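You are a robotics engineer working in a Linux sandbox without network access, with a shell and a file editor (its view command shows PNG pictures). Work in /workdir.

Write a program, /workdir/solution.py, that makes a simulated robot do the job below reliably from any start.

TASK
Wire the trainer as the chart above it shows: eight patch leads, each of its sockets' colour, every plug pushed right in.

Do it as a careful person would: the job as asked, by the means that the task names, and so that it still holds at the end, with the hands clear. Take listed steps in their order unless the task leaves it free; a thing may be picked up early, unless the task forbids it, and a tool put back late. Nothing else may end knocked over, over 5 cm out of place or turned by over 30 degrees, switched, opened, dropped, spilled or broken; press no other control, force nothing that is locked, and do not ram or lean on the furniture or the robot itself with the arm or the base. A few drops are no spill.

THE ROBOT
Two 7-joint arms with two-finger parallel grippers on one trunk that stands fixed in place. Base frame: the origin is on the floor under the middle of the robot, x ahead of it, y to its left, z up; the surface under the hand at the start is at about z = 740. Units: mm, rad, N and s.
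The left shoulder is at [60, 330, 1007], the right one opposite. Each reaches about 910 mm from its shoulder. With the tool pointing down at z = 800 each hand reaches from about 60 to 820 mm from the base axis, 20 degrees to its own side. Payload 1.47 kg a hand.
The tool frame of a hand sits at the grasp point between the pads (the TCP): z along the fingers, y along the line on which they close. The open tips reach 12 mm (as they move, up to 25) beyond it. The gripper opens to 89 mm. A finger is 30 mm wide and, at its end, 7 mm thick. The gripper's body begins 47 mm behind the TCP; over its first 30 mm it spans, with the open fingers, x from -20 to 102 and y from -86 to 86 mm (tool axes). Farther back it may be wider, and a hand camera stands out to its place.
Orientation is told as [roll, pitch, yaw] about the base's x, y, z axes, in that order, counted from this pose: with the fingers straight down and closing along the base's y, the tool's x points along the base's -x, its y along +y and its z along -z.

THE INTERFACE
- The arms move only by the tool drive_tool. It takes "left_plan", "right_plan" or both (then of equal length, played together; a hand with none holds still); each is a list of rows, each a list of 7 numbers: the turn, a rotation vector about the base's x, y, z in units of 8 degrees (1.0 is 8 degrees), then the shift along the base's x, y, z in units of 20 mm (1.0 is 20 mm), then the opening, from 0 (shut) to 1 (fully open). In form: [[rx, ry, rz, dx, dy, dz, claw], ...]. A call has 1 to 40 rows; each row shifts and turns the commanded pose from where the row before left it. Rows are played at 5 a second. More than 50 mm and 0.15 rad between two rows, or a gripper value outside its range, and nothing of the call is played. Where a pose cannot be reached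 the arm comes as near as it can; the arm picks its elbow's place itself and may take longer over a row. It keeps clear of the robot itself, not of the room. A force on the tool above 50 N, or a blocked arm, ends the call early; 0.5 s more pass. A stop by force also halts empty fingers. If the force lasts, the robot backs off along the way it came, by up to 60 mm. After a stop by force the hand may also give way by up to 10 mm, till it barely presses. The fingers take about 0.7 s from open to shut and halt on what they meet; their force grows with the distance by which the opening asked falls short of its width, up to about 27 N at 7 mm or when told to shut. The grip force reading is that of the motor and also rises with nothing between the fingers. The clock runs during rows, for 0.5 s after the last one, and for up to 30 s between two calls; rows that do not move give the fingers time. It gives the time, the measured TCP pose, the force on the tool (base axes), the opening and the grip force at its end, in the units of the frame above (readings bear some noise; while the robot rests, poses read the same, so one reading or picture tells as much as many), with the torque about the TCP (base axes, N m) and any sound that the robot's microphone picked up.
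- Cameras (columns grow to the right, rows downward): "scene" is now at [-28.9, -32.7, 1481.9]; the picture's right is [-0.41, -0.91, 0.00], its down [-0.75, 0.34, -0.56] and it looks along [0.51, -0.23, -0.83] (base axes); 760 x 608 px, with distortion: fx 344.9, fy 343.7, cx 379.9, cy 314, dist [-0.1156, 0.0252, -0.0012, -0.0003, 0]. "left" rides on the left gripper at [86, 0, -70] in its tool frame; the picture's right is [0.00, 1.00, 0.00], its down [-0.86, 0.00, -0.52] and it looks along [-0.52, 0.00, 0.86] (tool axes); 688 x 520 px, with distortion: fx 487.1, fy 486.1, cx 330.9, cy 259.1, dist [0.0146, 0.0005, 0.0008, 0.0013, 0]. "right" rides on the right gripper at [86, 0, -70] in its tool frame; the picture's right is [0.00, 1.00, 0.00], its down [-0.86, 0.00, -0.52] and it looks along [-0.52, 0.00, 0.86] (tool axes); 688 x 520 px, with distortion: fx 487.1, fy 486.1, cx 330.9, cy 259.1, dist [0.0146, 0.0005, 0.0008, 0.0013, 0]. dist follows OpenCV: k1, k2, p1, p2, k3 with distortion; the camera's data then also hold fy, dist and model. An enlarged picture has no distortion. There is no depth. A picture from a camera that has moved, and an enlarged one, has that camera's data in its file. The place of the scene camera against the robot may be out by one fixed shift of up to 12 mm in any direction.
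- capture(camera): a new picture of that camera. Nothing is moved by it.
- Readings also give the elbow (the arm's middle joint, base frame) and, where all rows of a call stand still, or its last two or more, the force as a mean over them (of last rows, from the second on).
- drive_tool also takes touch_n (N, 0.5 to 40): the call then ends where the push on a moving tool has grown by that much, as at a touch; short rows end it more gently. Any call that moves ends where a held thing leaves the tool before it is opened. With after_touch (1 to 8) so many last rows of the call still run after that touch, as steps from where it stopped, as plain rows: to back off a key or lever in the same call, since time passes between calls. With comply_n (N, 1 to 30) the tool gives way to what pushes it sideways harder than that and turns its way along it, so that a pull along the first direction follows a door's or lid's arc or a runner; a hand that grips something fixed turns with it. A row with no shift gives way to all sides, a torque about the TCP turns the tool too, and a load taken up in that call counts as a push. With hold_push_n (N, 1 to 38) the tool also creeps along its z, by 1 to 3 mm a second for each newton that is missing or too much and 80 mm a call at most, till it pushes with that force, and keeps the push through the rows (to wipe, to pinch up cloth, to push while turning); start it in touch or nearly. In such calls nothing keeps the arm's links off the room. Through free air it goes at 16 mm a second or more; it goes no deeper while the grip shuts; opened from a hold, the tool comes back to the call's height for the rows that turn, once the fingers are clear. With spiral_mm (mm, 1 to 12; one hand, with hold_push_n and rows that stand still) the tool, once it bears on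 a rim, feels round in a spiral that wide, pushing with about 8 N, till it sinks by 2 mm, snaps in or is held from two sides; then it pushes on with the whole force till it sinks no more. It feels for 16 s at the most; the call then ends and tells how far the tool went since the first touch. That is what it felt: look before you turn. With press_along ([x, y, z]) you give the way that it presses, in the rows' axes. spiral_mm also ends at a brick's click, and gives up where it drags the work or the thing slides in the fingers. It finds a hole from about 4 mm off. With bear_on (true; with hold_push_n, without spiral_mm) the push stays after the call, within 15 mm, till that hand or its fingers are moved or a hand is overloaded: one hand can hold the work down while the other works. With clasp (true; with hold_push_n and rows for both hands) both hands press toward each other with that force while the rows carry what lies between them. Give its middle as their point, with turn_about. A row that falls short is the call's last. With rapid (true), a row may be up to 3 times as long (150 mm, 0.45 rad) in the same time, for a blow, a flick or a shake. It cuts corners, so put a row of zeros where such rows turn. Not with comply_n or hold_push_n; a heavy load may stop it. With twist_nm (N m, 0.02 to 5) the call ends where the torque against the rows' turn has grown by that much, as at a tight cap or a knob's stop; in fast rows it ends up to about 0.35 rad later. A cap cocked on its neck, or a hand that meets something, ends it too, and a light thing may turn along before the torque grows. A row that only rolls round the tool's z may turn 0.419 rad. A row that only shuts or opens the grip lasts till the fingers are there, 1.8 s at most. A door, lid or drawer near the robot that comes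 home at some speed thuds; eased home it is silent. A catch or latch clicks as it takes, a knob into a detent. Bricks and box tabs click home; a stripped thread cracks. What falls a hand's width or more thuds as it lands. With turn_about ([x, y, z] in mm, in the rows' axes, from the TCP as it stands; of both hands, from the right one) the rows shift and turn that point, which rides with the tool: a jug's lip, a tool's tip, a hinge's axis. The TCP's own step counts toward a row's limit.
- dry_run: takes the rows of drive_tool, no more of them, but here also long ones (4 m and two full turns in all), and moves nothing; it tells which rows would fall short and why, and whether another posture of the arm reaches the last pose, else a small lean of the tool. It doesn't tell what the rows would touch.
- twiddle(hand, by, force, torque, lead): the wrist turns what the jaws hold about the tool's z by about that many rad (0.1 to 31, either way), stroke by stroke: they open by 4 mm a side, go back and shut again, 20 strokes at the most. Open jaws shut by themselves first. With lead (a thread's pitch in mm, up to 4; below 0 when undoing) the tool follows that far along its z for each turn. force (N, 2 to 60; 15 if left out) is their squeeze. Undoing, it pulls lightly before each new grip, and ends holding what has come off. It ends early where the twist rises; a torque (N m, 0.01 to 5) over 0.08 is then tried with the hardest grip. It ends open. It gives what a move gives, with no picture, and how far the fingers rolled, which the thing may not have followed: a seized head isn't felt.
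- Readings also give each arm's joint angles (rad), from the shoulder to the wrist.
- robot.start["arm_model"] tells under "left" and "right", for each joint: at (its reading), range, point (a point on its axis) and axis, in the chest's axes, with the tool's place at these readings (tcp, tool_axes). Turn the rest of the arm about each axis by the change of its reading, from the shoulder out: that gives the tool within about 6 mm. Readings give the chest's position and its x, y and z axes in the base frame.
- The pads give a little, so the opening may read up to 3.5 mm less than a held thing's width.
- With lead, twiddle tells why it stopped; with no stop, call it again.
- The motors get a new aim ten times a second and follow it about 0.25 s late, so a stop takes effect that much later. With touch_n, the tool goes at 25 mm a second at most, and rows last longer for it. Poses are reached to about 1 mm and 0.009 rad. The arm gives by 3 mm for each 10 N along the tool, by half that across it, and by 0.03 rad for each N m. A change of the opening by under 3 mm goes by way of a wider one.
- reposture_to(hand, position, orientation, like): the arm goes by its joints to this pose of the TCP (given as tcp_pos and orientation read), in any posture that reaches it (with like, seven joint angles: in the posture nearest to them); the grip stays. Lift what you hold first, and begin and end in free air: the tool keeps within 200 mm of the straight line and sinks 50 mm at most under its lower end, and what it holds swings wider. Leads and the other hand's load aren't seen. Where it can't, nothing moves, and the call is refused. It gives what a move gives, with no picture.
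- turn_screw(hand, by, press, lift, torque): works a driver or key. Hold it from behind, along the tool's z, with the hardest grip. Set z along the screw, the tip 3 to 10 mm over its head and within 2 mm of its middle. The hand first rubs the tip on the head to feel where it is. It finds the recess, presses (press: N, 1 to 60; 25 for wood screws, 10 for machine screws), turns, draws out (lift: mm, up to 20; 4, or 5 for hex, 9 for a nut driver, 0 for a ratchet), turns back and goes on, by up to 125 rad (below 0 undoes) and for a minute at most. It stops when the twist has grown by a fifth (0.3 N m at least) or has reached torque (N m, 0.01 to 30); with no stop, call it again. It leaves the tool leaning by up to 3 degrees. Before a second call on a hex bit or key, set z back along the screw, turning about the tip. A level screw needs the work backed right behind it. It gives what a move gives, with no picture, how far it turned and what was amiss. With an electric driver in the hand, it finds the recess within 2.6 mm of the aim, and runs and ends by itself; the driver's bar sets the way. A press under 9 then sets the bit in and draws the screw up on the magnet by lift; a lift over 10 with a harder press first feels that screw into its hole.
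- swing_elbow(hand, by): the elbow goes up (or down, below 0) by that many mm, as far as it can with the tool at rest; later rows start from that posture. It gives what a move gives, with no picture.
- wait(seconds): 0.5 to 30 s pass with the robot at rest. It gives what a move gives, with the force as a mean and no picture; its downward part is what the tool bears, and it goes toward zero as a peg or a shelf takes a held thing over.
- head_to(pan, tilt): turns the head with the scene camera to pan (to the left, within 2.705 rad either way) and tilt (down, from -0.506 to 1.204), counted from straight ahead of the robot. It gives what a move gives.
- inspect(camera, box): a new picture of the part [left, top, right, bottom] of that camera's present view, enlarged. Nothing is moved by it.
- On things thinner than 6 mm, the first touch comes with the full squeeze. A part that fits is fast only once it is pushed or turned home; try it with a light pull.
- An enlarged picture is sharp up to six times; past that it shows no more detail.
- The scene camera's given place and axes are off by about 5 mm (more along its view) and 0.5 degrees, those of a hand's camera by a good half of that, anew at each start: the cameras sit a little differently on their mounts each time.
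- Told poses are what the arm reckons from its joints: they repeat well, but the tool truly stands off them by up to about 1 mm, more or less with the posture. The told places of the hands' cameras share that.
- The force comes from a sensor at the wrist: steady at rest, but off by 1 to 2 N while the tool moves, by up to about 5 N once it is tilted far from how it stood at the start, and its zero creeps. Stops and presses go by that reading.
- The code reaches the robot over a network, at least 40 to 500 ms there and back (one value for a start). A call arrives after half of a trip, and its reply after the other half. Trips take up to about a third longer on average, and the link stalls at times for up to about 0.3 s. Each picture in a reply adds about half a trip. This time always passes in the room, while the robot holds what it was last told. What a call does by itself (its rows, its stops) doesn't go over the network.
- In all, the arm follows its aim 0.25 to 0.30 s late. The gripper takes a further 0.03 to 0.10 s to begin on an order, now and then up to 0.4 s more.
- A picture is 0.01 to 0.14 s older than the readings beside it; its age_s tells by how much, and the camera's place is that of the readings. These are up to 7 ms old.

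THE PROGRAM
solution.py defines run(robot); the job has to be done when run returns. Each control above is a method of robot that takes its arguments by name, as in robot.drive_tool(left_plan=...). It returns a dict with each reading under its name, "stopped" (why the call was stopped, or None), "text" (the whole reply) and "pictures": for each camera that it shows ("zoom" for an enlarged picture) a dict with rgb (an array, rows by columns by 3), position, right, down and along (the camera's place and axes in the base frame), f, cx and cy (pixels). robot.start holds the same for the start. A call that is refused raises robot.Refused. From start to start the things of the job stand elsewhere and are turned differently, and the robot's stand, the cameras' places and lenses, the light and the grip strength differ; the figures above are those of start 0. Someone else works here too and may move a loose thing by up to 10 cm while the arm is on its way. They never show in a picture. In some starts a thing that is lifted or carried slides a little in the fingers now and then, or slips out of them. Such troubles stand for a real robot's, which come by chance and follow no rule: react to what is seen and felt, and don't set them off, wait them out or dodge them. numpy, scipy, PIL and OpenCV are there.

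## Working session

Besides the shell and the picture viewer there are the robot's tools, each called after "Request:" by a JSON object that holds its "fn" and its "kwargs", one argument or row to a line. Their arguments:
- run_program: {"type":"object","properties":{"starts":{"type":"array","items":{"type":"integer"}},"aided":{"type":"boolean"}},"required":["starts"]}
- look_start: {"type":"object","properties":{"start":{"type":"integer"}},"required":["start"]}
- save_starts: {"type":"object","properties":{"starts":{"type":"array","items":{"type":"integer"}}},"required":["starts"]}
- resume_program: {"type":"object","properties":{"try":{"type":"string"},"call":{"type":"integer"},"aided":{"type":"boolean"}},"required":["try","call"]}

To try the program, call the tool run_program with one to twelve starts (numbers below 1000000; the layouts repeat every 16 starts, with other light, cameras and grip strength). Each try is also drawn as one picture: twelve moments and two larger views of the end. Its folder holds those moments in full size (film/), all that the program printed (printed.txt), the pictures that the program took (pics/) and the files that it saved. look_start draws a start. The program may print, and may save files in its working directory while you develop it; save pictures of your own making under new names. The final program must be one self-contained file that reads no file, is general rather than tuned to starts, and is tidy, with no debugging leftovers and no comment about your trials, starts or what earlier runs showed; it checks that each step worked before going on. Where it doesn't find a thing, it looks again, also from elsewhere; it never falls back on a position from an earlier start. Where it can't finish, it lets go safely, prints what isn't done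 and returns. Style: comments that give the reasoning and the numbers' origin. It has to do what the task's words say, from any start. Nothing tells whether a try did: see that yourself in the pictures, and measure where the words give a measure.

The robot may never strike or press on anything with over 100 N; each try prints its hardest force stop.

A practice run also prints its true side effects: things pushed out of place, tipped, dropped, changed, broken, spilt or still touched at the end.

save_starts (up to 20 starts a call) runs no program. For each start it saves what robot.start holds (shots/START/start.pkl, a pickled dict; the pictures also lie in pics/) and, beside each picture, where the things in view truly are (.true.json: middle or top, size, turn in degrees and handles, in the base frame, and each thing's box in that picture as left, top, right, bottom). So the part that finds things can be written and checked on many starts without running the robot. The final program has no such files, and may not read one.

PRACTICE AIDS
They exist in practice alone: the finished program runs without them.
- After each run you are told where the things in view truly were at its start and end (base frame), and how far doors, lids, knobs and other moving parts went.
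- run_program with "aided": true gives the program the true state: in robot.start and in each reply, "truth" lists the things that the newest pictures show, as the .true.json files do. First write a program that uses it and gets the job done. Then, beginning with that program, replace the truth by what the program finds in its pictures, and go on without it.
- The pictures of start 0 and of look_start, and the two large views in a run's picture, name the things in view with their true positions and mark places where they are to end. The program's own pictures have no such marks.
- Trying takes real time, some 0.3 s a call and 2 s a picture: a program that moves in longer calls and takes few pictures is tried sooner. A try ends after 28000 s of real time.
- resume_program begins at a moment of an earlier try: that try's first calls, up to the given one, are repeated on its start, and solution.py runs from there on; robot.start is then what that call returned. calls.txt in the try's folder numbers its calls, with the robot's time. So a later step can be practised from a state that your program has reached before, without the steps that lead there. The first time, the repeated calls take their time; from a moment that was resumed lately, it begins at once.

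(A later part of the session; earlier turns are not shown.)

```bash
cd /workdir; cat src/10_geometry.py src/20_arm.py src/30_camera.py
```

```text
import copy
import itertools
from collections import namedtuple

import numpy as np
import cv2
from scipy import ndimage
from scipy.optimize import least_squares, linear_sum_assignment
from scipy.spatial.transform import Rotation

UP = np.array([0.0, 0.0, 1.0])
TOOL_DOWN = np.diag([-1.0, 1.0, -1.0])   # tool axes (columns) at roll = pitch = yaw = 0
HANDS = ("left", "right")
OTHER, SIDE = {"left": "right", "right": "left"}, {"left": 1, "right": -1}
BENCH_Z = 740.0                          # from the task: where to begin seeking the trainer

# The trainer and its bench, measured from camera pictures (mm). The bench frame has its origin
# on the bench under the middle of the sloping face, x toward the wall, y to the left, z up.
PITCH, ROW_GAP, RING_R = 42.0, 84.0, 9.0
FACE_Z = 90.0                            # height of the face's middle
FACE_N = np.array([-1.0, 0.0, 1.0]) / np.sqrt(2)     # the face slopes at 45 degrees
FACE_UP = np.array([1.0, 0.0, 1.0]) / np.sqrt(2)
BOX_FRONT, BOX_BACK, BOX_SIDE, BOX_TOP = -68.0, 120.0, 184.0, 159.0
BENCH_FRONT, BENCH_BACK, BENCH_SIDE = -255.0, 240.0, 728.0
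# The chart is a board behind the trainer that leans back by 22 degrees.
CHART_FOOT, CHART_UP, CHART_SIDE = np.array([121.0, 0.0, 150.0]), np.array([0.375, 0.0, 0.927]), 210.0
# Sockets 0-7 are the upper row and 8-15 the lower one, each from left to right.
SOCKETS = np.array([FACE_Z * UP + row * ROW_GAP * FACE_UP + [0, (3.5 - i) * PITCH, 0]
                    for row in (0.5, -0.5) for i in range(8)])

# A plug, along its axis from the front face of its body (mm), measured from close pictures.
PIN_LEN, BODY_LEN, PLUG_LEN, BODY_R, TAIL_R = 16.0, 31.0, 42.0, 6.5, 2.8
CORD_LEN, CORD_R = 280.0, 1.5
AROUND = 65                              # how far about a lying plug other leads are noted

# The lower corner of a nearly shut finger pad on the camera's side, in the tool frame.
PAD_CORNER = np.array([15.0, 0.0, 25.0])
FULL_OPEN = 89.0


def unit(v):
    v = np.asarray(v, float)
    return v / np.linalg.norm(v, axis=-1, keepdims=True)


def turn(axis, degrees):
    return Rotation.from_rotvec(unit(axis) * np.radians(degrees)).as_matrix()


def angle_between(Ra, Rb):
    return Rotation.from_matrix(Ra @ Rb.T).magnitude()


def hold_frame(pin, back, slant):
    """Tool axes that hold a plug pointing along `pin`, with the hand on the side `back` of it
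    and `slant` degrees between pin and fingers. The camera is then behind the plug."""
    pin = unit(pin)
    back = unit(back - pin * (back @ pin))
    c, s = np.cos(np.radians(slant)), np.sin(np.radians(slant))
    z, x = c * pin - s * back, -s * pin - c * back
    return np.column_stack([x, np.cross(z, x), z])


def line_of_poses(a, b, step=15.0, step_rad=0.08):
    """Evenly spaced poses (position, axes) after a, up to and including b."""
    rv = Rotation.from_matrix(b[1] @ a[1].T).as_rotvec()
    n = max(1, int(np.ceil(max(np.linalg.norm(b[0] - a[0]) / step, np.linalg.norm(rv) / step_rad))))
    return [(a[0] + (b[0] - a[0]) * k / n, Rotation.from_rotvec(rv * k / n).as_matrix() @ a[1])
            for k in range(1, n + 1)]


def eased(path):
    """The poses of successive rows, each step spread over one second, and that twice. A hanging lead
    is a pendulum with a period of about a second, which such a move leaves at rest.
    The path may turn about one axis only."""
    steps = np.array([[*(b[0] - a[0]), *Rotation.from_matrix(b[1] @ a[1].T).as_rotvec()] for a, b in zip(path, path[1:])])
    second = np.ones(5) / 5
    sums = np.cumsum([np.convolve(np.convolve(s, second), second) for s in steps.T], axis=1).T
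    return path[:1] + [(path[0][0] + s[:3], Rotation.from_rotvec(s[3:]).as_matrix() @ path[0][1]) for s in sums]


class Bench:
    """Where the bench frame lies in the robot's base frame."""

    def __init__(self, origin, yaw):
        self.origin, self.yaw = np.array(origin, float), float(yaw)
        self.axes = turn(UP, np.degrees(yaw))

    def point(self, p):
        return self.origin + np.asarray(p, float) @ self.axes.T

    def way(self, d):
        return np.asarray(d, float) @ self.axes.T

    def local(self, p):
        return (np.asarray(p, float) - self.origin) @ self.axes

    @staticmethod
    def trainer_gap(q):
        """Distance of bench-frame points from the trainer's case (negative inside)."""
        over_face = (q - FACE_Z * UP) @ FACE_N
        profile = np.maximum.reduce([over_face, BOX_FRONT - q[..., 0], q[..., 0] - BOX_BACK,
                                     q[..., 2] - BOX_TOP])
        side = np.abs(q[..., 1]) - BOX_SIDE
        return np.where((profile > 0) & (side > 0), np.hypot(profile, side), np.maximum(profile, side))

    def gap(self, p):
        """Distance of base-frame points from bench top, trainer, chart, back wall and left wall."""
        q = self.local(p)
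        before, under = (q - CHART_FOOT) @ np.cross(CHART_UP, [0, 1, 0]), CHART_FOOT[2] - q[..., 2]
        chart = np.linalg.norm(np.maximum([before, under, np.abs(q[..., 1]) - CHART_SIDE], 0), axis=0)
        return np.minimum.reduce([q[..., 2], BENCH_BACK - 10 - q[..., 0], BENCH_SIDE - q[..., 1],
                                  self.trainer_gap(q), chart - 10])


class Arm:
    """Kinematics of one arm from robot.start["arm_model"], with spheres for its bulk.

    drive_tool solves the joints locally and stalls at a joint's end, so postures are chosen here."""

    # Spheres: (index of the joint that carries it, offset from that joint's point with all joints
    # at zero, radius). The radii are generous guesses from the scene camera's view of the arm.
    LINK_BALLS = [(1, (0, 0, 110), 68), (1, (0, 0, 200), 62), (3, (0, 0, 0), 100),
                  (3, (-77, 0, 95), 68), (3, (-77, 0, 180), 55), (3, (-77, 0, 260), 62),
                  (4, (0, 0, 0), 80), (5, (-76, 0, 0), 58), (5, (-76, 0, 60), 48)]
    CAMERA = (86, 0, -72)
    # Spheres in the tool frame: flange, body, cable box, knuckles, camera and its bracket, fingers.
    HAND_BALLS = [((0, 0, -140), 42), ((0, 22, -100), 38), ((0, -22, -100), 38),
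                  ((0, 50, -125), 25), ((0, -50, -125), 25), ((0, 30, -55), 22), ((0, -30, -55), 22),
                  (CAMERA, 22), ((60, 0, -105), 16), ((0, 0, -15), 20), ((0, 0, 10), 10)]

    def __init__(self, start, hand):
        model, chest = start["arm_model"][hand], np.array(start["chest position"], float)
        self.hand = hand
        self.limits = np.array(model["range"], float)
        # Beyond these the wrist folds into the forearm, and the forearm into the upper arm.
        self.limits[5, 1] = min(self.limits[5, 1], 2.45)
        self.limits[3, 1] = min(self.limits[3, 1], 2.93)
        self._set(np.array(model["point"]) + chest, unit(model["axis"]), np.array(model["tcp"]) + chest,
                  Rotation.from_matrix(np.array(model["tool_axes"]).T).as_matrix())
        tcp, axes, points, joint_axes, _ = self.chain(-np.array([model["at"]], float))
        self._set(points[0], joint_axes[0], tcp[0], axes[0])
        self.shoulder = self.points[0]
        self.radii = np.array([b[2] for b in self.LINK_BALLS] + [b[1] for b in self.HAND_BALLS], float)
        self.rng = np.random.default_rng(1)

    def _set(self, points, axes, tcp, tool):
        self.points, self.axes, self.tcp, self.tool = points, axes, tcp, tool
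        self.skew = [np.cross(np.eye(3), a) for a in axes]

    def chain(self, Q):
        """For postures Q (n x 7): TCP, tool axes, joint points, joint axes and link rotations."""
        R, t = np.broadcast_to(np.eye(3), (len(Q), 3, 3)), np.zeros((len(Q), 3))
        points, axes, links = [], [], []
        sin, cos = np.sin(Q), np.cos(Q)
        for i, K in enumerate(self.skew):
            p = R @ self.points[i] + t
            points.append(p)
            axes.append(R @ self.axes[i])
            R = R @ (np.eye(3) + sin[:, i, None, None] * K + (1 - cos[:, i, None, None]) * (K @ K))
            t = p - R @ self.points[i]
            links.append(R)
        return R @ self.tcp + t, R @ self.tool, np.stack(points, 1), np.stack(axes, 1), links

    def pose(self, q):
        tcp, axes = self.chain(np.array([q], float))[:2]
        return tcp[0], axes[0]

    def balls(self, Q):
        tcp, axes, points, _, links = self.chain(Q)
        return np.stack([points[:, j] + links[j] @ np.array(o, float) for j, o, _ in self.LINK_BALLS]
                        + [tcp + axes @ np.array(o, float) for o, _ in self.HAND_BALLS], 1)

    @staticmethod
    def _jacobian(tcp, points, axes):
        # Lengths count in units of 300 mm, so that they weigh about as much as radians.
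        return np.concatenate([np.cross(axes, tcp[:, None] - points) / 300, axes], 2).transpose(0, 2, 1)

    def solve(self, pose, Q, rounds=40):
        """Damped least squares from each posture of Q. Returns the postures and which arrived."""
        Q = np.array(Q, float)
        low, high = self.limits[:, 0] + 0.06, self.limits[:, 1] - 0.06
        for _ in range(rounds + 1):
            tcp, R, points, axes, _ = self.chain(Q)
            miss = np.hstack([(pose[0] - tcp) / 300,
                              Rotation.from_matrix(pose[1] @ R.transpose(0, 2, 1)).as_rotvec()])
            size = np.linalg.norm(miss, axis=1, keepdims=True)
            if size.max() < 5e-4:
                break
            J = self._jacobian(tcp, points, axes)
            # A joint near its end is moved less, and the spare freedom is used to lead it away.
            near = np.clip(1 - (high - Q) / 0.4, 0, 1) - np.clip(1 - (Q - low) / 0.4, 0, 1)
            away = -0.25 * near * np.abs(near) * np.minimum(1, 8 * size)
            W = J * (1.02 - np.abs(near) ** 2)[:, None]
            want = miss * np.minimum(1, 0.5 / (size + 1e-9)) - (J @ away[..., None])[..., 0]
            dual = np.linalg.solve(W @ J.transpose(0, 2, 1) + 4e-4 * np.eye(6), want[..., None])
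            step = away + (W.transpose(0, 2, 1) @ dual)[..., 0]
            Q = np.clip(Q + step / np.maximum(1, np.abs(step).max(1, keepdims=True) / 0.6), low, high)
        return Q, size[:, 0] < 2e-3

    def postures(self, pose, near=None, count=72):
        """A spread of postures that reach the pose."""
        if np.linalg.norm(pose[0] - 247 * pose[1][:, 2] - self.shoulder) > 725:
            return np.zeros((0, 7))     # the wrist, 247 mm behind the TCP, is out of reach
        seeds = self.rng.uniform([-2.6, -1.2, -2.6, 1.0, -3, -1.3, -3], [2.6, 1.2, 2.6, 2.5, 3, 1.9, 3], (count, 7))
        if near is not None:
            seeds[:count // 3] = near + self.rng.normal(size=(count // 3, 7)) * 0.45
            seeds[0] = near
        Q, ok = self.solve(pose, np.clip(seeds, *self.limits.T))
        return Q[ok]

    def follow(self, Q, poses):
        """Carry postures along a line of poses. Returns all steps (poses x n x 7) and which got through."""
        steps, good = [], np.ones(len(Q), bool)
        for pose in poses:
            nxt, ok = self.solve(pose, Q, 8)
            good &= ok & (np.abs(nxt - Q).max(1) < 0.45)
            Q = nxt
            steps.append(Q)
        return np.array(steps), good

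    def strain(self, Q):
        """A cost that grows near the ends of the joints and near singular postures."""
        tcp, _, points, axes, _ = self.chain(Q)
        weakest = np.linalg.svd(self._jacobian(tcp, points, axes), compute_uv=False)[:, -1]
        room = np.minimum(Q - self.limits[:, 0], self.limits[:, 1] - Q)
        return (6 * (np.clip(1 - room / 0.45, 0, 1) ** 2).sum(1)
                + 8 * np.clip(1 - weakest / 0.25, 0, 1) ** 2)

    def clearance(self, Q, bench, other=None):
        """Per posture: how far the links, and how far the hand, stay from the room and the robot."""
        B, r, n = self.balls(Q), self.radii, len(self.LINK_BALLS)
        gap = bench.gap(B) if bench is not None else B[..., 2] - 900
        # The mast of the head stands at x = -100; the arm's own column is under its shoulder.
        gap = np.minimum(gap, np.hypot(B[..., 0] + 100, B[..., 1]) - np.where(B[..., 2] > 1350, 130, 60))
        column = B[:, 3:] - self.shoulder
        column[..., 2] = np.maximum(column[..., 2], 0)
        gap[:, 3:] = np.minimum(gap[:, 3:], np.linalg.norm(column, axis=2) - 85)
        upper = np.linalg.norm(B[:, 6:, None] - B[:, None, :3], axis=3) - r[:3]
        gap[:, 6:] = np.minimum(gap[:, 6:], upper.min(2))
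        fore = np.linalg.norm(B[:, n:, None] - B[:, None, 3:6], axis=3) - r[3:6]
        gap[:, n:] = np.minimum(gap[:, n:], fore.min(2) + 10)
        if other is not None:       # the robot itself halts its arms about 45 mm apart by these spheres
            gap = np.minimum(gap, (np.linalg.norm(B[:, :, None] - other[0], axis=3) - other[1]).min(2) - 50)
        gap -= r
        return gap[:, :n].min(1), gap[:, n:].min(1)

    def bulk(self, q):
        """Centres and radii of the whole arm at a posture, as an obstacle for the other one."""
        column = self.shoulder + np.outer([0, -120, -240], UP)
        return np.vstack([self.balls(np.array([q], float))[0], column]), np.r_[self.radii, 105, 70, 70]


class View:
    """One picture with its camera's place, for going between pixels and the base frame."""

    def __init__(self, picture):
        self.rgb = np.asarray(picture["rgb"], np.uint8)
        self.eye = np.array(picture["position"], float)
        self.axes = np.column_stack([picture["right"], picture["down"], picture["along"]]).astype(float)
        self.K = np.array([[picture["f"], 0, picture["cx"]],
                           [0, picture.get("fy", picture["f"]), picture["cy"]], [0, 0, 1.0]])
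        self.dist = np.array(picture.get("dist", np.zeros(5)), float)
        self.size = np.array(self.rgb.shape[1::-1])
        self.fingers = []       # corners of the solids of the camera's own gripper
        self._colours = None

    def project(self, points):
        p = (np.asarray(points, float) - self.eye) @ self.axes
        n = p[..., :2] / np.maximum(p[..., 2:], 1e-3)
        r2 = np.minimum((n ** 2).sum(-1, keepdims=True), 3.0)
        k1, k2, p1, p2, k3 = self.dist
        x, y = n[..., :1], n[..., 1:]
        n = n * (1 + r2 * (k1 + r2 * (k2 + r2 * k3))) + (r2 < 3.0) * np.concatenate(
            [2 * p1 * x * y + p2 * (r2 + 2 * x * x), p1 * (r2 + 2 * y * y) + 2 * p2 * x * y], -1)
        return np.clip(n * np.diag(self.K)[:2] + self.K[:2, 2], -1e4, 1e4)

    def shows(self, points, margin=0):
        uv = self.project(points)
        return ((uv >= margin) & (uv <= self.size - 1 - margin)).all(-1)

    def rays(self, pixels):
        n = cv2.undistortPoints(np.asarray(pixels, float).reshape(-1, 1, 2), self.K, self.dist)[:, 0]
        return unit(np.column_stack([n, np.ones(len(n))]) @ self.axes.T)

    def on_plane(self, pixels, point, normal=UP):
        d = self.rays(pixels)
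        return self.eye + d * (((point - self.eye) @ normal) / (d @ normal))[:, None]

    def sample(self, image, points):
        """Values of an image at the pixels of base-frame points (a x b x 3); 0 outside it."""
        uv = self.project(points).astype(np.float32)
        return cv2.remap(image, uv[..., 0], uv[..., 1], cv2.INTER_LINEAR)

    def colours(self):
        """For each lead colour, how surely (0 to 1) each pixel has it."""
        if self._colours is None:
            self._colours = colour_maps(self.rgb)
        return self._colours


# Hue (degrees), hue tolerance and least saturation of each colour. Bench, walls and the trainer's
# case stay under these saturations once the picture's colour cast is taken out.
COLOURS = {"red": (0, 22, 0.42), "yellow": (47, 17, 0.45), "green": (140, 35, 0.33), "blue": (217, 20, 0.52)}


def colour_maps(rgb, dark=0.09):
    image = cv2.GaussianBlur(rgb.astype(np.float32), (0, 0), 0.7)
    few = image[::6, ::6].reshape(-1, 3)
    few = few[(few.min(1) > 0.55 * few.max(1)) & (few.max(1) > 50)]
    if len(few) > 100:
        grey = np.median(few / few.mean(1, keepdims=True), axis=0)
        image = image / grey.astype(np.float32) ** 0.7
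    hue, sat, val = cv2.split(cv2.cvtColor(image / 255, cv2.COLOR_RGB2HSV))
    lit = np.clip((val - dark) / 0.05, 0, 1)
    return {name: (np.clip((tol - np.abs((hue - h + 180) % 360 - 180)) / 8 + 0.5, 0, 1)
                   * np.clip((sat - s) / 0.24 + 0.5, 0, 1) * lit).astype(np.float32)
            for name, (h, tol, s) in COLOURS.items()}


class Mount:
    """The true place of a hand camera on its gripper. The told one is out by a few mm, which is
    more than a socket allows; the open fingers, whose place is known, show by how much."""

    def __init__(self, picture, pose):
        view = View(picture)
        self.eye, self.axes = (view.eye - pose[0]) @ pose[1], pose[1].T @ view.axes
        self.known = False

    def view(self, picture, pose, width):
        view = View(picture)
        view.eye, view.axes = pose[0] + pose[1] @ self.eye, pose[1] @ self.axes
        tip = 25 - 13 * (width / FULL_OPEN) ** 3        # the fingers swing back as they open
        view.fingers = [pose[0] + np.array([(x, side * (width / 2 + y), tip - z) for x in (-16, 16)
                                            for y, z in ((-1, -1), (8, -1), (24, 42), (-6, 42), (24, 70), (-6, 70))])
                        @ pose[1].T for side in (-1, 1)]
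        return view

    @staticmethod
    def finger_edges(width):
        """Outline edges of the open fingers in the tool frame: two ends and a point off the finger.
        They are the fingertip, the pad's end and the pad's far side."""
        edges = []
        for s in (-1, 1):
            y = s * width / 2
            edges += [((15.0, y + s * 3, 11.4), (15.0, y + s * 6, 11.4), (15.0, y + s * 4, 20)),
                      ((6.0, y, 11.4), (-9.0, y, 11.4), (0, y - s * 8, 11.4)),
                      ((-14.5, y, 5.0), (-14.5, y, -7.0), (-14.5, y - s * 8, 0))]
        return np.array(edges)

    def learn(self, picture, width):
        """Fit place and roll to the fingers' outline. False if the background is too dark for it."""
        view = View(picture)
        grey = cv2.GaussianBlur(view.rgb.max(2).astype(np.float32), (0, 0), 0.8)
        edges = self.finger_edges(width)
        along = np.linspace(0, 1, 9)[:, None]

        def outline(x):
            view.eye, view.axes = self.eye + x[:3], self.axes @ turn(UP, x[3])
            uv = view.project(edges)
            normal = unit((uv[:, 1] - uv[:, 0])[:, ::-1] * [1, -1])
            normal *= np.sign(((uv[:, 2] - uv[:, 0]) * normal).sum(1))[:, None]
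            return uv[:, None, 0] + along * (uv[:, None, 1] - uv[:, None, 0]), normal

        def pick(image, uv):
            return cv2.remap(image, *uv.astype(np.float32).transpose(2, 0, 1), cv2.INTER_LINEAR)

        # A coarse search for the offset that puts dark inside the outline and light outside it.
        dark = cv2.GaussianBlur((grey < 0.5 * np.percentile(grey, 60)).astype(np.float32), (0, 0), 2.0)
        normal = outline(np.zeros(4))[1]
        steps = np.arange(-7, 7.1, 0.7)
        tries = np.array([self.axes @ (a, b, c) for a in steps for b in steps for c in steps[::2]])
        uv = view.project(edges[None, :, :2].mean(2) - tries[:, None])
        x = np.r_[tries[(pick(dark, uv - 3 * normal) - pick(dark, uv + 3 * normal)).sum(1).argmax()], 0]
        for span in (7, 4):
            spots, normal = outline(x)
            t = np.arange(-span, span + 0.1, 0.5)
            uv = (spots[:, :, None] + t[:, None] * normal[:, None, None]).reshape(-1, len(t), 2)
            slope = np.gradient(pick(grey, uv), axis=1)
            weight = np.clip(slope - 0.6 * slope.max(1, keepdims=True), 0, None) + 1e-9
            found = ((uv * weight[..., None]).sum(1) / weight.sum(1, keepdims=True)).reshape(spots.shape)
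            sharp = (slope.max(1) > 3).reshape(spots.shape[:2])

            def misfit(x):
                spots, normal = outline(x)
                return np.r_[(((spots - found) * normal[:, None]).sum(2) * sharp).ravel(), x[3]]

            fit = least_squares(misfit, x, loss="soft_l1", f_scale=0.5)
            x = fit.x
        good = sharp & (np.abs(fit.fun[:-1]).reshape(sharp.shape) < 1.2)
        if good.sum(1).min() < 5:
            return False
        self.eye, self.axes, self.known = self.eye + x[:3], self.axes @ turn(UP, x[3]), True
        return True
```

```bash
cd /workdir; cat src/50_rig.py
```

```text
class Setback(Exception):
    """A step didn't work. The job then gets clear, looks again and goes on from what it finds."""


class Plan:
    """Ways for an arm through a line of poses: the postures in which they begin and end, and the
    cost of the worst posture on each. `pose` is the last pose, `cost` that of the best way."""

    def __init__(self, hand, first, last, costs, pose):
        self.hand, self.first, self.last, self.costs, self.pose = hand, first, last, costs, pose
        self.cost = costs.min(initial=np.inf)

    @classmethod
    def none(cls, hand):
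        return cls(hand, np.zeros((0, 7)), np.zeros((0, 7)), np.zeros(0), None)


class Rig:
    """The robot's controls, in terms of poses (position, axes) and postures."""

    def __init__(self, robot):
        self.robot, self.now = robot, dict(robot.start)
        self.arms = {h: Arm(robot.start, h) for h in HANDS}
        self.claw = {h: float(np.clip(self.width(h) / FULL_OPEN, 0, 1)) for h in HANDS}
        self.aim = {h: self.pose(h) for h in HANDS}     # the commanded poses, from which rows count
        self.parked = set()
        self.bench = None
        self.cords = np.zeros((0, 4))       # spheres round the plugged leads, which free travel keeps off
        self.trail = []                     # the postures through which the held plug was last swivelled
        self.sounds = ""                    # what has been heard since this was last emptied
        self.rng = np.random.default_rng(2)
        self.mounts = {}
        for hand in HANDS:
            picture = self.picture(hand)
            self.mounts[hand] = Mount(picture, self.pose(hand))
            self.mounts[hand].learn(picture, self.width(hand))

    def call(self, name, **args):
        try:
            reply = getattr(self.robot, name)(**args)
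        except self.robot.Refused as refusal:
            DEV_log("refused", refusal)  # DEV
            raise Setback("%s was refused: %s" % (name, refusal))
        self.now.update(reply)
        self.sounds += "".join(line for line in reply["text"].splitlines() if line.startswith("heard"))
        DEV_call(self, name, args, reply)  # DEV
        return reply

    def pose(self, hand):
        return (np.array(self.now[hand + "_tcp_pos"], float),
                Rotation.from_euler("xyz", self.now[hand + "_orientation"]).as_matrix() @ TOOL_DOWN)

    def joints(self, hand):
        return np.array(self.now[hand + "_joint angles"], float)

    def width(self, hand):
        return self.now[hand + "_grip_width"]

    def force(self, hand):
        return np.array(self.now[hand + "_ft_force"], float)

    def picture(self, camera):
        return self.call("capture", camera=camera)["pictures"][camera]

    def look(self, hand):
        picture, mount = self.picture(hand), self.mounts[hand]
        if not mount.known and self.width(hand) > FULL_OPEN - 3:
            mount.learn(picture, self.width(hand))
        return mount.view(picture, self.pose(hand), self.width(hand))

    def zoom(self, box):
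        return View(self.call("inspect", camera="scene", box=[int(b) for b in box])["pictures"]["zoom"])

    def drive(self, hand, poses, speed=150.0, opening=None, rest=0, gently=False, **options):
        """Move the tool along straight lines through the poses, at about `speed` mm/s; `gently`, so
        that a hanging lead doesn't swing. Returns False if the move was stopped."""
        if opening is not None:
            self.claw[hand] = float(np.clip(opening / FULL_OPEN, 0, 1))
        path = [self.aim[hand]]
        for goal in poses:
            path += line_of_poses(path[-1], goal, min(speed / 5, 45), min(speed / 1100 + 0.02, 0.14))
        path = (eased(path) if gently else path) + path[-1:] * rest
        for part in (path[k:k + 41] for k in range(0, len(path) - 1, 40)):
            rows = [[*(Rotation.from_matrix(b[1] @ a[1].T).as_rotvec(degrees=True) / 8).tolist(),
                     *((b[0] - a[0]) / 20).tolist(), self.claw[hand]] for a, b in zip(part, part[1:])]
            reply = self.call("drive_tool", **{hand + "_plan": rows}, **options)
            self.aim[hand] = part[-1]
            if "on the row's line" in reply["text"]:
                # After a touch the commanded pose stays on the way, as far along as the tool got.
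                fine = part[:1] + [p for a, b in zip(part, part[1:]) for p in line_of_poses(a, b, 0.2)]
                self.aim[hand] = min(fine, key=lambda p: np.linalg.norm(p[0] - self.pose(hand)[0]))
            elif reply["stopped"] or "now the measured" in reply["text"]:
                self.aim[hand] = self.pose(hand)
            DEV_err(self, hand)  # DEV
            if reply["stopped"]:
                return False
        return True

    def grip(self, hand, opening):
        self.drive(hand, [], opening=opening, rest=1)

    def reposture(self, hand, q):
        """Go to a posture by the joints. False if the robot refuses."""
        position, axes = self.arms[hand].pose(q)
        try:
            reply = self.call("reposture_to", hand=hand, position=position.tolist(), like=list(map(float, q)),
                              orientation=Rotation.from_matrix(axes @ TOOL_DOWN).as_euler("xyz").tolist())
        except Setback:
            return False
        self.aim[hand] = self.pose(hand) if reply["stopped"] else (position, axes)
        DEV_err(self, hand)  # DEV
        if reply["stopped"]:
            raise Setback("the %s arm was stopped: %s" % (hand, reply["stopped"]))
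        return True

    def gaps(self, hand, Q, travelling=False):
        """Clearance of the links and of the hand. A plan for later leaves out an arm that will be
        parked by then. In free travel there is a third one, from the plugged cords."""
        arm, other = self.arms[hand], self.arms[OTHER[hand]].bulk(self.joints(OTHER[hand]))
        if not travelling:
            return arm.clearance(Q, self.bench, other if OTHER[hand] in self.parked else None)
        cords = np.linalg.norm(arm.balls(Q)[:, :, None] - self.cords[:, :3], axis=3) - self.cords[:, 3] - arm.radii[:, None]
        return np.array([*arm.clearance(Q, self.bench, other), cords.min((1, 2), initial=1e3)])

    def posture_cost(self, hand, Q, hand_gap):
        links, tool = self.gaps(hand, Q)
        cost = self.arms[hand].strain(Q) + np.clip(40 - links, 0, None) / 15
        return np.where((links > 8) & (tool > hand_gap), cost, np.inf)

    def plan(self, hand, poses, hand_gap=2.0, keep=20):
        """The ways in which an arm can carry its tool along straight lines through the poses."""
        Q = self.arms[hand].postures(poses[0], self.joints(hand))
        costs, chosen = self.posture_cost(hand, Q, hand_gap) if len(Q) else np.zeros(0), []
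        for k in np.argsort(costs):
            if np.isfinite(costs[k]) and all(np.abs(Q[k] - Q[j]).max() > 0.3 for j in chosen):
                chosen.append(k)
        chosen = chosen[:keep]
        return self.extend(Plan(hand, Q[chosen], Q[chosen], costs[chosen], poses[0]), poses[1:], hand_gap)

    def extend(self, plan, poses, hand_gap=2.0):
        """The ways of a plan that get on through further poses."""
        for pose in poses:
            if not len(plan.costs):
                break
            steps, good = self.arms[plan.hand].follow(plan.last, line_of_poses(plan.pose, pose, 35, 0.2))
            along = self.posture_cost(plan.hand, steps.reshape(-1, 7), hand_gap).reshape(steps.shape[:2])
            costs = np.maximum(plan.costs, along.max(0))
            good &= np.isfinite(costs)
            plan = Plan(plan.hand, plan.first[good], steps[-1][good], costs[good], pose)
        return plan

    def swivel_costs(self, starts, plan, anchor):
        """What it costs to go from each of some postures to each beginning of a plan by turning all
        joints evenly, with a plug in hand whose cord ends at `anchor`. The tool must keep near the
        straight way and turn little more than it has to, else the cord winds round the fingers."""
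        share, shape = np.linspace(0, 1, 9)[:, None], (len(starts), len(plan.first), 9)
        Q = starts[:, None, None] + (plan.first - starts[:, None])[:, :, None] * share
        tcp, axes = (v.reshape(shape + v.shape[1:]) for v in self.arms[plan.hand].chain(Q.reshape(-1, 7))[:2])

        def angles(A, B):
            return np.arccos(np.clip(((A * B).sum((-2, -1)) - 1) / 2, -1, 1))

        held = usual_hold(None)
        stray = np.linalg.norm(tcp - tcp[:, :, :1] * (1 - share) - tcp[:, :, -1:] * share, axis=3).max(2)
        detour = angles(axes[:, :, 1:], axes[:, :, :-1]).sum(2) - angles(axes[:, :, 0], axes[:, :, -1])
        stretch = np.linalg.norm(tcp + axes @ held.at(PLUG_LEN) - anchor, axis=3).max(2)
        height = self.bench.gap(tcp + axes @ held.at(-PIN_LEN)).min(2)
        costs = (stray / 80) ** 2 + (detour / 0.6) ** 2 + np.clip(stretch - 230, 0, None) / 10 + np.clip(65 - height, 0, None) / 6
        costs[(costs > 12) | (stretch > CORD_LEN - 5) | (axes[..., 2, 2].max(2) > 0.2)] = np.inf
        near = np.isfinite(costs)
        if near.any():
            # The links keep 8 mm clear and the hand 12, unless drive_tool has already brought them closer.
            gaps = np.reshape(self.gaps(plan.hand, Q[near].reshape(-1, 7)), (2, -1, 9))
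            costs[near] += np.where((gaps > np.minimum([[[8]], [[12]]], gaps[..., :1] - 2)).all((0, 2)), 0, np.inf)
        return costs + plan.costs

    def link(self, plan, following, anchor):
        """The ways of a plan from whose end the arm can swivel on into another plan."""
        if max(plan.cost, following.cost) == np.inf:
            return Plan.none(plan.hand)
        costs = np.maximum(plan.costs, self.swivel_costs(plan.last, following, anchor).min(1))
        good = np.isfinite(costs)
        return Plan(plan.hand, plan.first[good], plan.last[good], costs[good], following.pose)

    def swivel(self, plan, anchor):
        """Turn the hand, with a plug in it, to the beginning of a plan."""
        hand, self.trail = plan.hand, []
        for _ in range(8):
            self.trail.append(self.joints(hand))
            costs = self.swivel_costs(self.joints(hand)[None], plan, anchor)[0]
            goal = plan.first[costs.argmin()]
            DEV_log("swivel", round(costs.min(), 1), round(plan.costs[costs.argmin()], 1), self.joints(hand), goal)  # DEV
            if costs.min() == np.inf:
                break
            share = self.approach(hand, goal)
            if share == 1 and np.abs(self.joints(hand) - goal).max() < 0.6:
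                return
            # Where reposture_to won't go, the tool is driven over the first third of the way.
            if not share and not self.drive(hand, [self.arms[hand].pose(q) for q in np.linspace(self.joints(hand), goal, 10)[1:4]]):
                break
        raise Setback("the %s hand can't be turned with the lead in it" % hand)

    def effort(self, hand, Q):
        """A cost for the way from the present posture: the big joints count most."""
        return np.linalg.norm((Q - self.joints(hand)) * [1, 1, 0.8, 0.8, 0.5, 0.5, 0.35], axis=-1)

    def route(self, hand, stops):
        """Postures to pass on the way to the last of `stops`, each reached by turning all joints evenly:
        these stops if that way is clear, else others. None if no way is found."""
        arm, start, goal = self.arms[hand], self.joints(hand), stops[-1]
        ends = np.array([start, goal])
        end_gaps, end_places = self.gaps(hand, ends, True), arm.chain(ends)[0]

        def clear(A, B):
            n = int(np.abs(B - A).max() / 0.12) + 3
            Q = (A + (B - A) * np.linspace(0, 1, n)[:, None, None]).reshape(-1, 7)
            # The links keep 15 mm clear, the hand 35 and all 65 from cords, except near ends that are closer.
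            away = np.linalg.norm(arm.chain(Q)[0][:, None] - end_places, axis=2)
            needed = np.minimum([[15], [35], [65]], (end_gaps[:, None] - 3 + np.maximum(away - 30, 0) / 6).min(2))
            return (self.gaps(hand, Q, True) > needed).all(0).reshape(n, -1).all(0)

        if clear(start[None], goal[None])[0]:
            return [goal]
        if clear(np.array([start] + stops[:-1]), np.array(stops)).all():
            return stops
        for spread in (0.2, 0.35, 0.6, 0.6, 1.0, 1.0):
            # Postures strewn about the straight way; one, or two in turn, are tried as a detour.
            share = self.rng.uniform(0.1, 0.9, (400, 1))
            via = np.clip(start + (goal - start) * share + self.rng.normal(size=(400, 7)) * spread,
                          arm.limits[:, 0] + 0.15, arm.limits[:, 1] - 0.15)
            via = via[clear(via, via)]
            via = via[np.argsort(np.linalg.norm(via - start, axis=1) + np.linalg.norm(via - goal, axis=1))[:60]]
            if not len(via):
                continue
            first, last = clear(start[None], via), clear(via, goal[None])
            if (first & last).any():
                return [via[(first & last).argmax()], goal]
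            pairs = np.array([(a, b) for a in via[first][:10] for b in via[last][:10]])
            if len(pairs):
                linked = clear(pairs[:, 0], pairs[:, 1])
                if linked.any():
                    return [*pairs[linked.argmax()], goal]
        return None

    def travel(self, hand, goals, costs):
        """Go through free air to the best of these postures that has a way to it. False if none has.
        The arm may end a move in another posture than it was asked to, so the rest of the way is
        checked anew after each."""
        for k in np.argsort(costs + 0.7 * self.effort(hand, goals))[:4]:
            stops = [goals[k]]
            for _ in range(10):
                stops = self.route(hand, stops)
                share = stops and self.approach(hand, stops[0])
                if share == 1 and len(stops) == 1 and np.abs(self.joints(hand) - goals[k]).max() < 0.6:
                    return True
                if not share or share == 1 and len(stops) == 1:
                    break
                stops = stops[int(share):]
        return False

    def approach(self, hand, q):
        """Go all the way to a posture, else half or a quarter of it. Returns that share, or 0.
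        reposture_to strays from an even turn of the joints where that takes the tool 200 mm off
        the straight line or 50 mm under it."""
        start = self.joints(hand)
        if np.abs(q - start).max() < 0.02:
            return 1
        for share in (1, 0.5, 0.25):
            end = start + share * (q - start)
            path = self.arms[hand].chain(np.linspace(start, end, 11))[0]
            stray = np.linalg.norm(path - np.linspace(path[0], path[-1], 11), axis=1).max()
            if stray < 170 and path[:, 2].min() > path[[0, -1], 2].min() - 40 and self.reposture(hand, end):
                return share
        return 0

    def reach(self, hand, options):
        """Travel to the best of [(pose, cost)] in free air."""
        goals, costs = np.zeros((0, 7)), np.zeros(0)
        for pose, extra in sorted(options, key=lambda o: o[1]):
            if len(goals) and (costs + 0.7 * self.effort(hand, goals)).min() < extra + 0.7:
                break
            plan = self.plan(hand, [pose], 30, keep=5)
            if len(plan.costs):
                clear = (self.gaps(hand, plan.first, True) > [[8], [8], [50]]).all(0)
                goals, costs = np.vstack([goals, plan.first[clear]]), np.r_[costs, plan.costs[clear] + extra]
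        return self.travel(hand, goals, costs)

    def look_at(self, hand, target, distance, tilts=(15, 30, 45), swing=20):
        """A picture of a point from above, tilted toward the wall by one of `tilts`, or None."""
        mount, options = self.mounts[hand], []
        for tilt, turned in itertools.product(tilts, (0, -swing, swing, -2 * swing, 2 * swing)):
            way = turn(UP, turned) @ self.bench.way([1, 0, 0])
            along = np.sin(np.radians(tilt)) * way - np.cos(np.radians(tilt)) * UP
            right = np.cross(UP, way)
            axes = np.column_stack([right, np.cross(along, right), along]) @ mount.axes.T
            options.append(((target - along * distance - axes @ mount.eye, axes),
                            abs(tilt - tilts[0]) / 20 + abs(turned) / 25))
        if not self.reach(hand, options):
            return None
        # Wide open, the fingers leave the middle of the picture free.
        if self.claw[hand] < 1:
            self.grip(hand, FULL_OPEN)
        view = self.look(hand)
        self.grip(hand, OPEN)
        return view
```

```bash
cd /workdir; cat src/55_plans.py; cat dev/devlib.py
```

```text
# The fingers meet a plug at 60 degrees: steeper, the gripper would touch the trainer's face when
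# the plug is in; flatter, the camera would touch the bench when it is picked up.
SLANT = 60.0
GRIP_BEHIND = 19.0      # the fingertip's middle behind the plug's face: 6 mm spare at the socket
OPEN, NARROW = 26.0, 18.5       # openings that fit between a lead's two plugs, and beside another lead
RELEASE = 17.0          # the opening that fits between sockets
CAGE = 13.7             # the opening in which a 13 mm plug lies free but can't turn
HANG = 287.0            # how far a plug is lifted when the lead's other pin leaves the bench
ARC = 26.0              # the cord arcs out of a level plug, and hangs this far behind its tail
READY = 150.0           # the height at which the hand has room to swivel over the bench
HEADINGS = (45, 0, 90)  # of a held plug as its lead is laid, in degrees from the wall
LOWER_ORDER = (11, 12, 13, 14, 15, 10, 9, 8)
PATIENCE = 16           # setbacks after which a lead is given up
DRAG = 70.0             # a plug dragged by a little more than its length lies in line with the pull

# How the fingers take a lying plug: at what angle to its pin, how far turned about the upright
# (180: with the camera over the pin), how far behind its face, and how wide open.
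Grip = namedtuple("Grip", "slant twist behind opening", defaults=(SLANT, 0, GRIP_BEHIND, OPEN))
USUAL = Grip()
# Slants, twists and places along the plug. For a socket it has to sit in the fingers as usual. A steeper
# grip keeps the camera well off the cord, and can be changed to that. Just to move a plug any will do.
USUAL_GRIPS = ([SLANT], [0], [GRIP_BEHIND])
STEEP_GRIPS = ((90, 75), (0, -18, 18, -35, 35), [GRIP_BEHIND])
ANY_GRIPS = ((90, 75, 105, 60, 120), (0, -18, 18, -35, 35, 180, 162, 198), (GRIP_BEHIND, 8, -2, 28))


def skew(grip):
    """By how much the closing fingers turn the plug, as they bring it square to themselves."""
    return (grip.twist + 90) % 180 - 90


def squared(grip):
    return grip._replace(twist=grip.twist - skew(grip))


def grasp_pose(plug, bench, grip=USUAL):
    """The tool's pose round a lying plug, with the lowest corner of its pads on the bench."""
    axes = turn(UP, grip.twist) @ hold_frame(plug.pin * [1, 1, 0], UP, grip.slant)
    tip = plug.at(grip.behind)
    tip[2] = bench.origin[2] + PAD_CORNER[0] * abs(axes[2, 0])
    return tip - PAD_CORNER[2] * axes[:, 2], axes


def bite(grip):
    """The length of a plug's body that the pads get between them. Leaning, they reach down to its
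    middle only near their lowest corner."""
    lean = np.cos(np.radians(grip.slant))
    toward = np.array([max(-15, 15 - BODY_R / max(abs(lean), 0.01)), 15])
    ends = grip.behind + toward * np.copysign(1, lean) * np.cos(np.radians(grip.twist))
    return np.ptp(np.clip(ends, 0, BODY_LEN + 3))


def askew(grip):
    """Whether the pads get too short a hold on a plug to bring it square to themselves."""
    return skew(grip) != 0 and bite(grip) < 20


def crowding(plug, grip=USUAL):
    """The square mm of cords, and of other plugs, where the fingers come down and close."""
    if plug.around is None:
        return 0.0, 0.0
    lean, half = np.cos(np.radians(grip.slant)), int(grip.opening / 2 + 8.5)      # a finger is 7 mm thick
    # Counted toward the pads' lowest corner, beyond which a leaning finger overhangs the bench.
    toward, aside = np.meshgrid(np.arange(-15, 16 + 12 * abs(lean)), np.arange(-half, half + 1.0))
    behind = toward * np.copysign(1, lean)
    c, s = np.cos(np.radians(grip.twist)), np.sin(np.radians(grip.twist))
    cells = tuple(np.rint([grip.behind + c * behind + s * aside, c * aside - s * behind]).astype(int) + AROUND)
    # Away from that corner the fingers slope up over a cord that lies flat.
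    weight = np.where((15 - toward) * abs(lean) < 5, 1.0, 0.4)
    return float((plug.around[0][cells] * weight).sum()), float(plug.around[1][cells].sum())


def hover_pose(grasp):
    """From here the camera sees the plug ahead of the fingertips."""
    return grasp[0] + 16 * UP - 80 * grasp[1][:, 2], grasp[1]


def shifted(pose, shift):
    return pose[0] + shift, pose[1]


def camera_room(bench, plug, socket):
    """How far to the side of the cord that arcs out of a socket the camera comes down, when its
    free plug is taken by the usual grip. Pressed down, the arc would shove the plug away."""
    position, axes = grasp_pose(plug, bench)
    fingers, camera = bench.local([position, position + axes @ Arm.CAMERA])[:, 1] - SOCKETS[socket, 1]
    return camera * np.sign(fingers)


def swing(bench, pin, goal):
    """The turn about the upright, in degrees, from one heading of a plug to another. Of two ways
    that are nearly as long it is the one by which the pin points away from the trainer, since by
    the other a plugged cord winds round the fingers."""
    first, last = (np.degrees(np.arctan2(-p @ bench.axes[:, 1], -p @ bench.axes[:, 0])) for p in (pin, goal))
    return last - first if abs(last - first) < 235 else (last - first + 180) % 360 - 180


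def moving_poses(bench, plug, grip, place, last):
    """Lift a plug, carry it over and lower it till it is nearly at its place, with the hand as for the grip `last`."""
    lifted = shifted(grasp_pose(plug, bench, grip), 60 * UP - 15 * plug.pin)
    target = grasp_pose(place, bench, last)
    over = shifted(target, 60 * UP)
    halfway = (lifted[0] + over[0]) / 2, turn(UP, (swing(bench, plug.pin, place.pin) - skew(grip)) / 2) @ lifted[1]
    return [lifted, halfway, over, shifted(target, 16 * UP)]


def lifting_poses(bench, plug, over):
    """Lift a lead by this plug: straight up at first, since the pin may be next to the trainer's side,
    then to over a point. A plug under the chart's corner is first drawn back from there."""
    grasp, pin = grasp_pose(plug, bench), usual_hold(None).at(-PIN_LEN)
    for back in (15, 45, 75, 105):
        poses = [shifted(grasp, height * UP - back * plug.pin) for height in ((170,) if back == 15 else (35, 170))]
        poses += [hanging_pose(bench, over, plug.pin, HANG + h) for h in (-60, 30)]
        path = line_of_poses(shifted(poses[-3], -60 * UP), poses[-3]) + line_of_poses(*poses[-3:-1]) + poses[-1:]
        if bench.gap(np.array([position + axes @ pin for position, axes in path])).min() > 8:
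            return poses
    return None


def hanging_pose(bench, below, pin, height):
    """The tool's pose that holds a plug level along `pin`, with its cord hanging over a point."""
    return shifted(grasp_pose(Plug(None, below + (ARC + PLUG_LEN) * pin, pin), bench), height * UP)


def laying_poses(bench, free, pin):
    """With the held plug along `pin`: lower the hanging one and drag it till it lies as `free`.
    Held 180 mm high, the cord is just taut 145 mm from the lying plug's tail."""
    touch = free.at(-PIN_LEN - DRAG)
    return [hanging_pose(bench, touch, pin, HANG + 30), hanging_pose(bench, touch, pin, HANG - 10),
            hanging_pose(bench, free.at(PLUG_LEN + 145), pin, 180)]


def lead_line(bench, socket, free):
    """About where a lead with one plug in lies: straight out from its socket, then round to the free plug."""
    root, tail = bench.point([-105, SOCKETS[socket, 1], 0]), free.at(PLUG_LEN)
    corner = bench.point([bench.local(tail)[0] - 10, SOCKETS[socket, 1], 0])
    t = np.linspace(0, 1, 24)[:, None]
    return np.vstack([(1 - t) ** 2 * root + 2 * t * (1 - t) * corner + t ** 2 * tail, free.at(np.arange(34, -16, -8))])


def nearest(points, others):
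    """For each point, the distance to the nearest of the others."""
    return np.linalg.norm(points[:, None] - others, axis=2).min(1, initial=np.inf)


def as_held(plug, pose):
    """A plug in the axes of the tool."""
    return Plug(plug.colour, (plug.face - pose[0]) @ pose[1], plug.pin @ pose[1])


def usual_hold(colour, grip=USUAL):
    """The plug in the tool's axes after a grip. The hand's camera shows it 1.4 mm nearer to the
    fingertips than its measures alone would put it."""
    plug = Plug(colour, (BODY_R - 1.4) * UP, [1, 0, 0])
    return as_held(plug, grasp_pose(plug, Bench(np.zeros(3), 0), squared(grip)))


def slant_of(held):
    return np.degrees(np.arctan2(-held.pin[0], held.pin[2]))


def pin_pose(held, tip, pin, back):
    """The tool's pose that puts the held plug's pin tip at a point, pointing along `pin`."""
    squaring = Rotation.from_rotvec(np.cross(held.pin, unit(held.pin * [1, 0, 1]))).as_matrix()
    axes = hold_frame(pin, back, slant_of(held)) @ squaring
    return tip - axes @ held.at(-PIN_LEN), axes


class WayIn:
    """How a hand comes to a socket: it leans over the face toward `back`, which is
    `azimuth` degrees from up the slope toward the left."""

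    def __init__(self, bench, hand, socket, azimuth):
        self.bench, self.hand, self.socket, self.azimuth = bench, hand, socket, azimuth
        self.hole, self.out = bench.point(SOCKETS[socket]), bench.way(FACE_N)
        self.back = bench.way(turn(FACE_N, azimuth) @ FACE_UP)
        self.aside = np.cross(self.out, self.back)
        self.plan, self.cost = None, 0.0        # the arm's plan, from the entry in and out again

    def pose(self, held, out, back=0.0, aside=0.0):
        """The tool's pose with the pin's tip so many mm from the socket's mouth."""
        return pin_pose(held, self.hole + out * self.out + back * self.back + aside * self.aside,
                        -self.out, self.back)

    def standoff(self, held, aside=0.0):
        """Here the camera sees the socket past the plug, and bare face behind the plug."""
        return self.pose(held, 25, 42, aside + (0 if self.socket < 8 else -8 * np.sign(self.azimuth)))

    def entry(self):
        """Where the way in begins: above the plugs that are in, and the arcs of their cords."""
        held = usual_hold(None)
        position, axes = self.standoff(held)
        height = self.bench.local(position + axes @ held.at(-PIN_LEN))[2]
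        return position + self.bench.way([-40, 0, (192 if self.socket < 8 else 130) - height]), axes

    def ready(self, plug):
        """Before the hand swivels to the entry, it holds its plug level in front of the trainer,
        between the socket and a lying plug."""
        x, y, _ = self.bench.local(plug.at(PLUG_LEN))
        return self.bench.point([min(x, -150), (2 * SOCKETS[self.socket, 1] + y) / 3, 0])

    def heading(self, degrees):
        """A level direction, turned from the wall toward the way that the fingers will point at the socket."""
        return self.bench.way(turn(UP, -np.sign(self.azimuth) * degrees)[:, 0])

    def way_out(self, pose):
        """Back along the fingers to where the plug can be seen, then clear of the cords."""
        seen = shifted(pose, -55 * pose[1][:, 2])
        return [seen, shifted(seen, 35 * self.back + 35 * self.out + 45 * UP)]

    def in_and_out(self, held):
        seated = self.pose(held, -PIN_LEN)
        return [self.standoff(held), seated, *self.way_out(seated)]

    def room(self, plugged):
        """How far the opening fingers stay from the plugs in other sockets."""
        if not plugged:
            return np.inf
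        heights = np.arange(0, PLUG_LEN + 1, 3.0)
        position, axes = self.pose(usual_hold(None), -PIN_LEN)
        x, y, z = ((self.bench.point(SOCKETS[list(plugged), None] + heights[:, None] * FACE_N) - position) @ axes).T
        # Half the gripper's width along the tool, from pictures: pad, finger, its joint, knuckles.
        half = RELEASE / 2 + np.interp(z, [-47, -30, -20, -16, 7, 9], [42, 20, 20, 13.5, 13.5, 7])
        gaps = np.array([np.abs(x) - np.where(z > -47, 15, 20), np.abs(y) - half, z - PAD_CORNER[2]])
        radius = np.interp(heights, [BODY_LEN, PLUG_LEN], [BODY_R, TAIL_R])[:, None]
        return (np.linalg.norm(np.maximum(gaps, 0), axis=0) - radius).min()


class Litter:
    """What the newest pictures showed lying on the bench: a map for each colour, and the plugs."""

    CELL = 2.0

    def __init__(self):
        self.corner = np.array([BENCH_FRONT - 30, -660.0])
        x, y = np.meshgrid(np.arange(self.corner[0], BENCH_BACK, self.CELL),
                           np.arange(self.corner[1], -self.corner[1], self.CELL), indexing="ij")
        self.cells = np.stack([x, y, np.full_like(x, 3.0)], -1)
        self.maps = {colour: np.zeros(x.shape, bool) for colour in COLOURS}
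        self.plugs = []

    def note(self, view, bench, plugged):
        """Take in a picture. Returns the plugs that it shows."""
        free = 1 - hidden_mask(view, bench, plugged)
        free[[0, -1]] = free[:, [0, -1]] = 0
        plane = bench.point(self.cells)
        seen = (view.sample(free, plane) > 0) & (np.linalg.norm(plane - view.eye, axis=2) < 700)
        for colour, chance in view.colours().items():
            self.maps[colour][seen] = view.sample(chance, plane)[seen] > 0.25
        found = lying_plugs(view, bench, plugged)
        for plug in found:
            plug.around = surroundings(view, plug, found)
        self.plugs = found + [p for p in self.plugs
                              if not seen[self.index(bench, p.at(np.array([-5, 20, 45])))].all()
                              and all(np.linalg.norm(p.at(15) - q.at(15)) > 12 for q in found)]
        return found

    def index(self, bench, points):
        k = np.rint((bench.local(points)[..., :2] - self.corner) / self.CELL).astype(int)
        return tuple(np.moveaxis(np.clip(k, 0, np.array(self.cells.shape[:2]) - 1), -1, 0))

    def joined(self, bench, plug):
        """The cells that its colour runs on to from a plug, and the other plugs there, nearest first."""
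        # Grown by a cell or two, a cord is still in one piece where another one crosses it.
        parts = ndimage.label(ndimage.binary_dilation(self.maps[plug.colour], iterations=2))[0]
        mine = np.isin(parts, parts[self.index(bench, plug.at(np.arange(5, 40, 5)))]) & (parts > 0)
        others = [p for p in self.plugs if p.colour == plug.colour and mine[self.index(bench, p.at(15))]
                  and np.linalg.norm(p.at(15) - plug.at(15)) > 12]
        return mine, sorted(others, key=lambda p: np.linalg.norm(p.face - plug.face))

    def without(self, bench, plug, mates=1):
        """The litter as it will be once a plug's lead is lifted, with `mates` more plugs on the bench."""
        (cells, others), rest = self.joined(bench, plug), copy.copy(self)
        # More plugs than that mean that another lead touches this one, and can't be told from it.
        if len(others) <= mates:
            rest.maps = {**self.maps, plug.colour: self.maps[plug.colour] & ~cells}
        rest.plugs = [p for p in self.plugs if p not in others[:mates] and not p.matches(plug)]
        return rest

    def add(self, bench, plug):
        """Enter a plug that has been laid down but not yet seen."""
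        self.maps[plug.colour][self.index(bench, plug.at(np.arange(-PIN_LEN, 100, self.CELL)))] = True

    def room(self, colours=COLOURS):
        """For each cell, the distance to the nearest lead."""
        return cv2.distanceTransform(1 - np.any([self.maps[c] for c in colours], axis=0).astype(np.uint8),
                                     cv2.DIST_L2, 3).clip(0, 500) * self.CELL


import time, pickle
np.set_printoptions(precision=2, suppress=True, linewidth=170)
DEV = {"t": time.time(), "t0": time.time(), "n": 0, "verbose": True}
def DEV_log(*a):
    with open(DEV.get("file", "log.txt"), "a") as f: print(f"[{DEV['n']} {DEV.get('clock', 0):.0f}s {time.time()-DEV['t0']:.0f}r]", *a, file=f)
def DEV_call(rig, name, args, reply):
    DEV["n"] += 1; DEV["name"]=name; t = time.time(); c = rig.now.get("clock", 0)
    if reply.get("pictures"):
        keep = {k: v for k, v in rig.now.items() if k not in ("pictures", "arm_model", "text")}
        keep["pictures"] = {k: {**p, "rgb": cv2.imencode(".jpg", p["rgb"][..., ::-1], [1, 97, cv2.IMWRITE_JPEG_SAMPLING_FACTOR, cv2.IMWRITE_JPEG_SAMPLING_FACTOR_444])[1]} for k, p in reply["pictures"].items()}
        keep["mounts"] = {h: (m.eye, m.axes) for h, m in getattr(rig, "mounts", {}).items()}
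        b = getattr(rig, "bench", None); keep["bench"] = b and (b.origin, b.yaw)
        pickle.dump(keep, open(f"c{DEV['n']:04d}.pkl", "wb"))
    if DEV["verbose"] or reply.get("stopped"):
        h = args.get("hand") or ("left" if "left_plan" in args else "right" if "right_plan" in args else None)
        if h: DEV_log("   ", name, h, f"{c-DEV.get('clock',0):.1f}s {t-DEV['t']:.1f}r", rig.pose(h)[0], "F", rig.force(h), "w", rig.width(h), "q", rig.joints(h), (reply.get("stopped") or "").replace("the force on the tool changed by as much as was asked; the commanded pose now lies on the row's line, as far along as the tool got","TOUCH")[:300],
            [l for l in reply.get("text","").splitlines() if not l.startswith(("left_","right_","chest","head ","clock","truth","stopped"))] or "")
    DEV["t"] = t; DEV["clock"] = c
def DEV_err(rig,hand):
    p,a=rig.pose(hand); q,b=rig.aim[hand]
    with open("err.txt","a") as f: print(DEV['n'],DEV['name'],*(p-q).round(2),round(np.degrees(angle_between(a,b)),2),round(float(np.linalg.norm(rig.force(hand))),1),int(bool(rig.now.get("stopped"))),file=f)
def DEV_shot(job):
    rig=job.rig
    if "box" not in DEV:
        v=View(rig.picture("scene")); uv=v.project(job.bench.point([[x,y,z] for x,z in ((-260,0),(70,180)) for y in (-330,330)]))
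        DEV["box"]=[*np.maximum(uv.min(0),0),*np.minimum(uv.max(0),v.size)]
    rig.zoom(DEV["box"]); DEV_log("shot")
def DEV_truth(job,way):
    if "truth" not in job.rig.robot.start or not DEV.get("truth"): return
    r=job.rig.robot.capture(camera=way.hand); hole=job.bench.point(SOCKETS[way.socket])
    t=[x for x in r.get("truth",[]) if x["name"].endswith("plug") and np.linalg.norm(np.array(x["centre"])-hole)<30]
    DEV_log("truth",way.socket,[(x["centre"],x.get("foot_top_z"),x.get("tilt")) for x in t])
_DEV_next=Job.next_lead
def _DEV_abort(self):
    return None if DEV.get("bugs",0)>2 or time.time()-DEV["t0"]>DEV.get("cap",4600) else _DEV_next(self)
Job.next_lead=_DEV_abort
_DEV_log=DEV_log
def DEV_log(*a):
    if a[0]=="SETBACK" and str(a[1]).startswith("BUG"): DEV["bugs"]=DEV.get("bugs",0)+1
    _DEV_log(*a)
```

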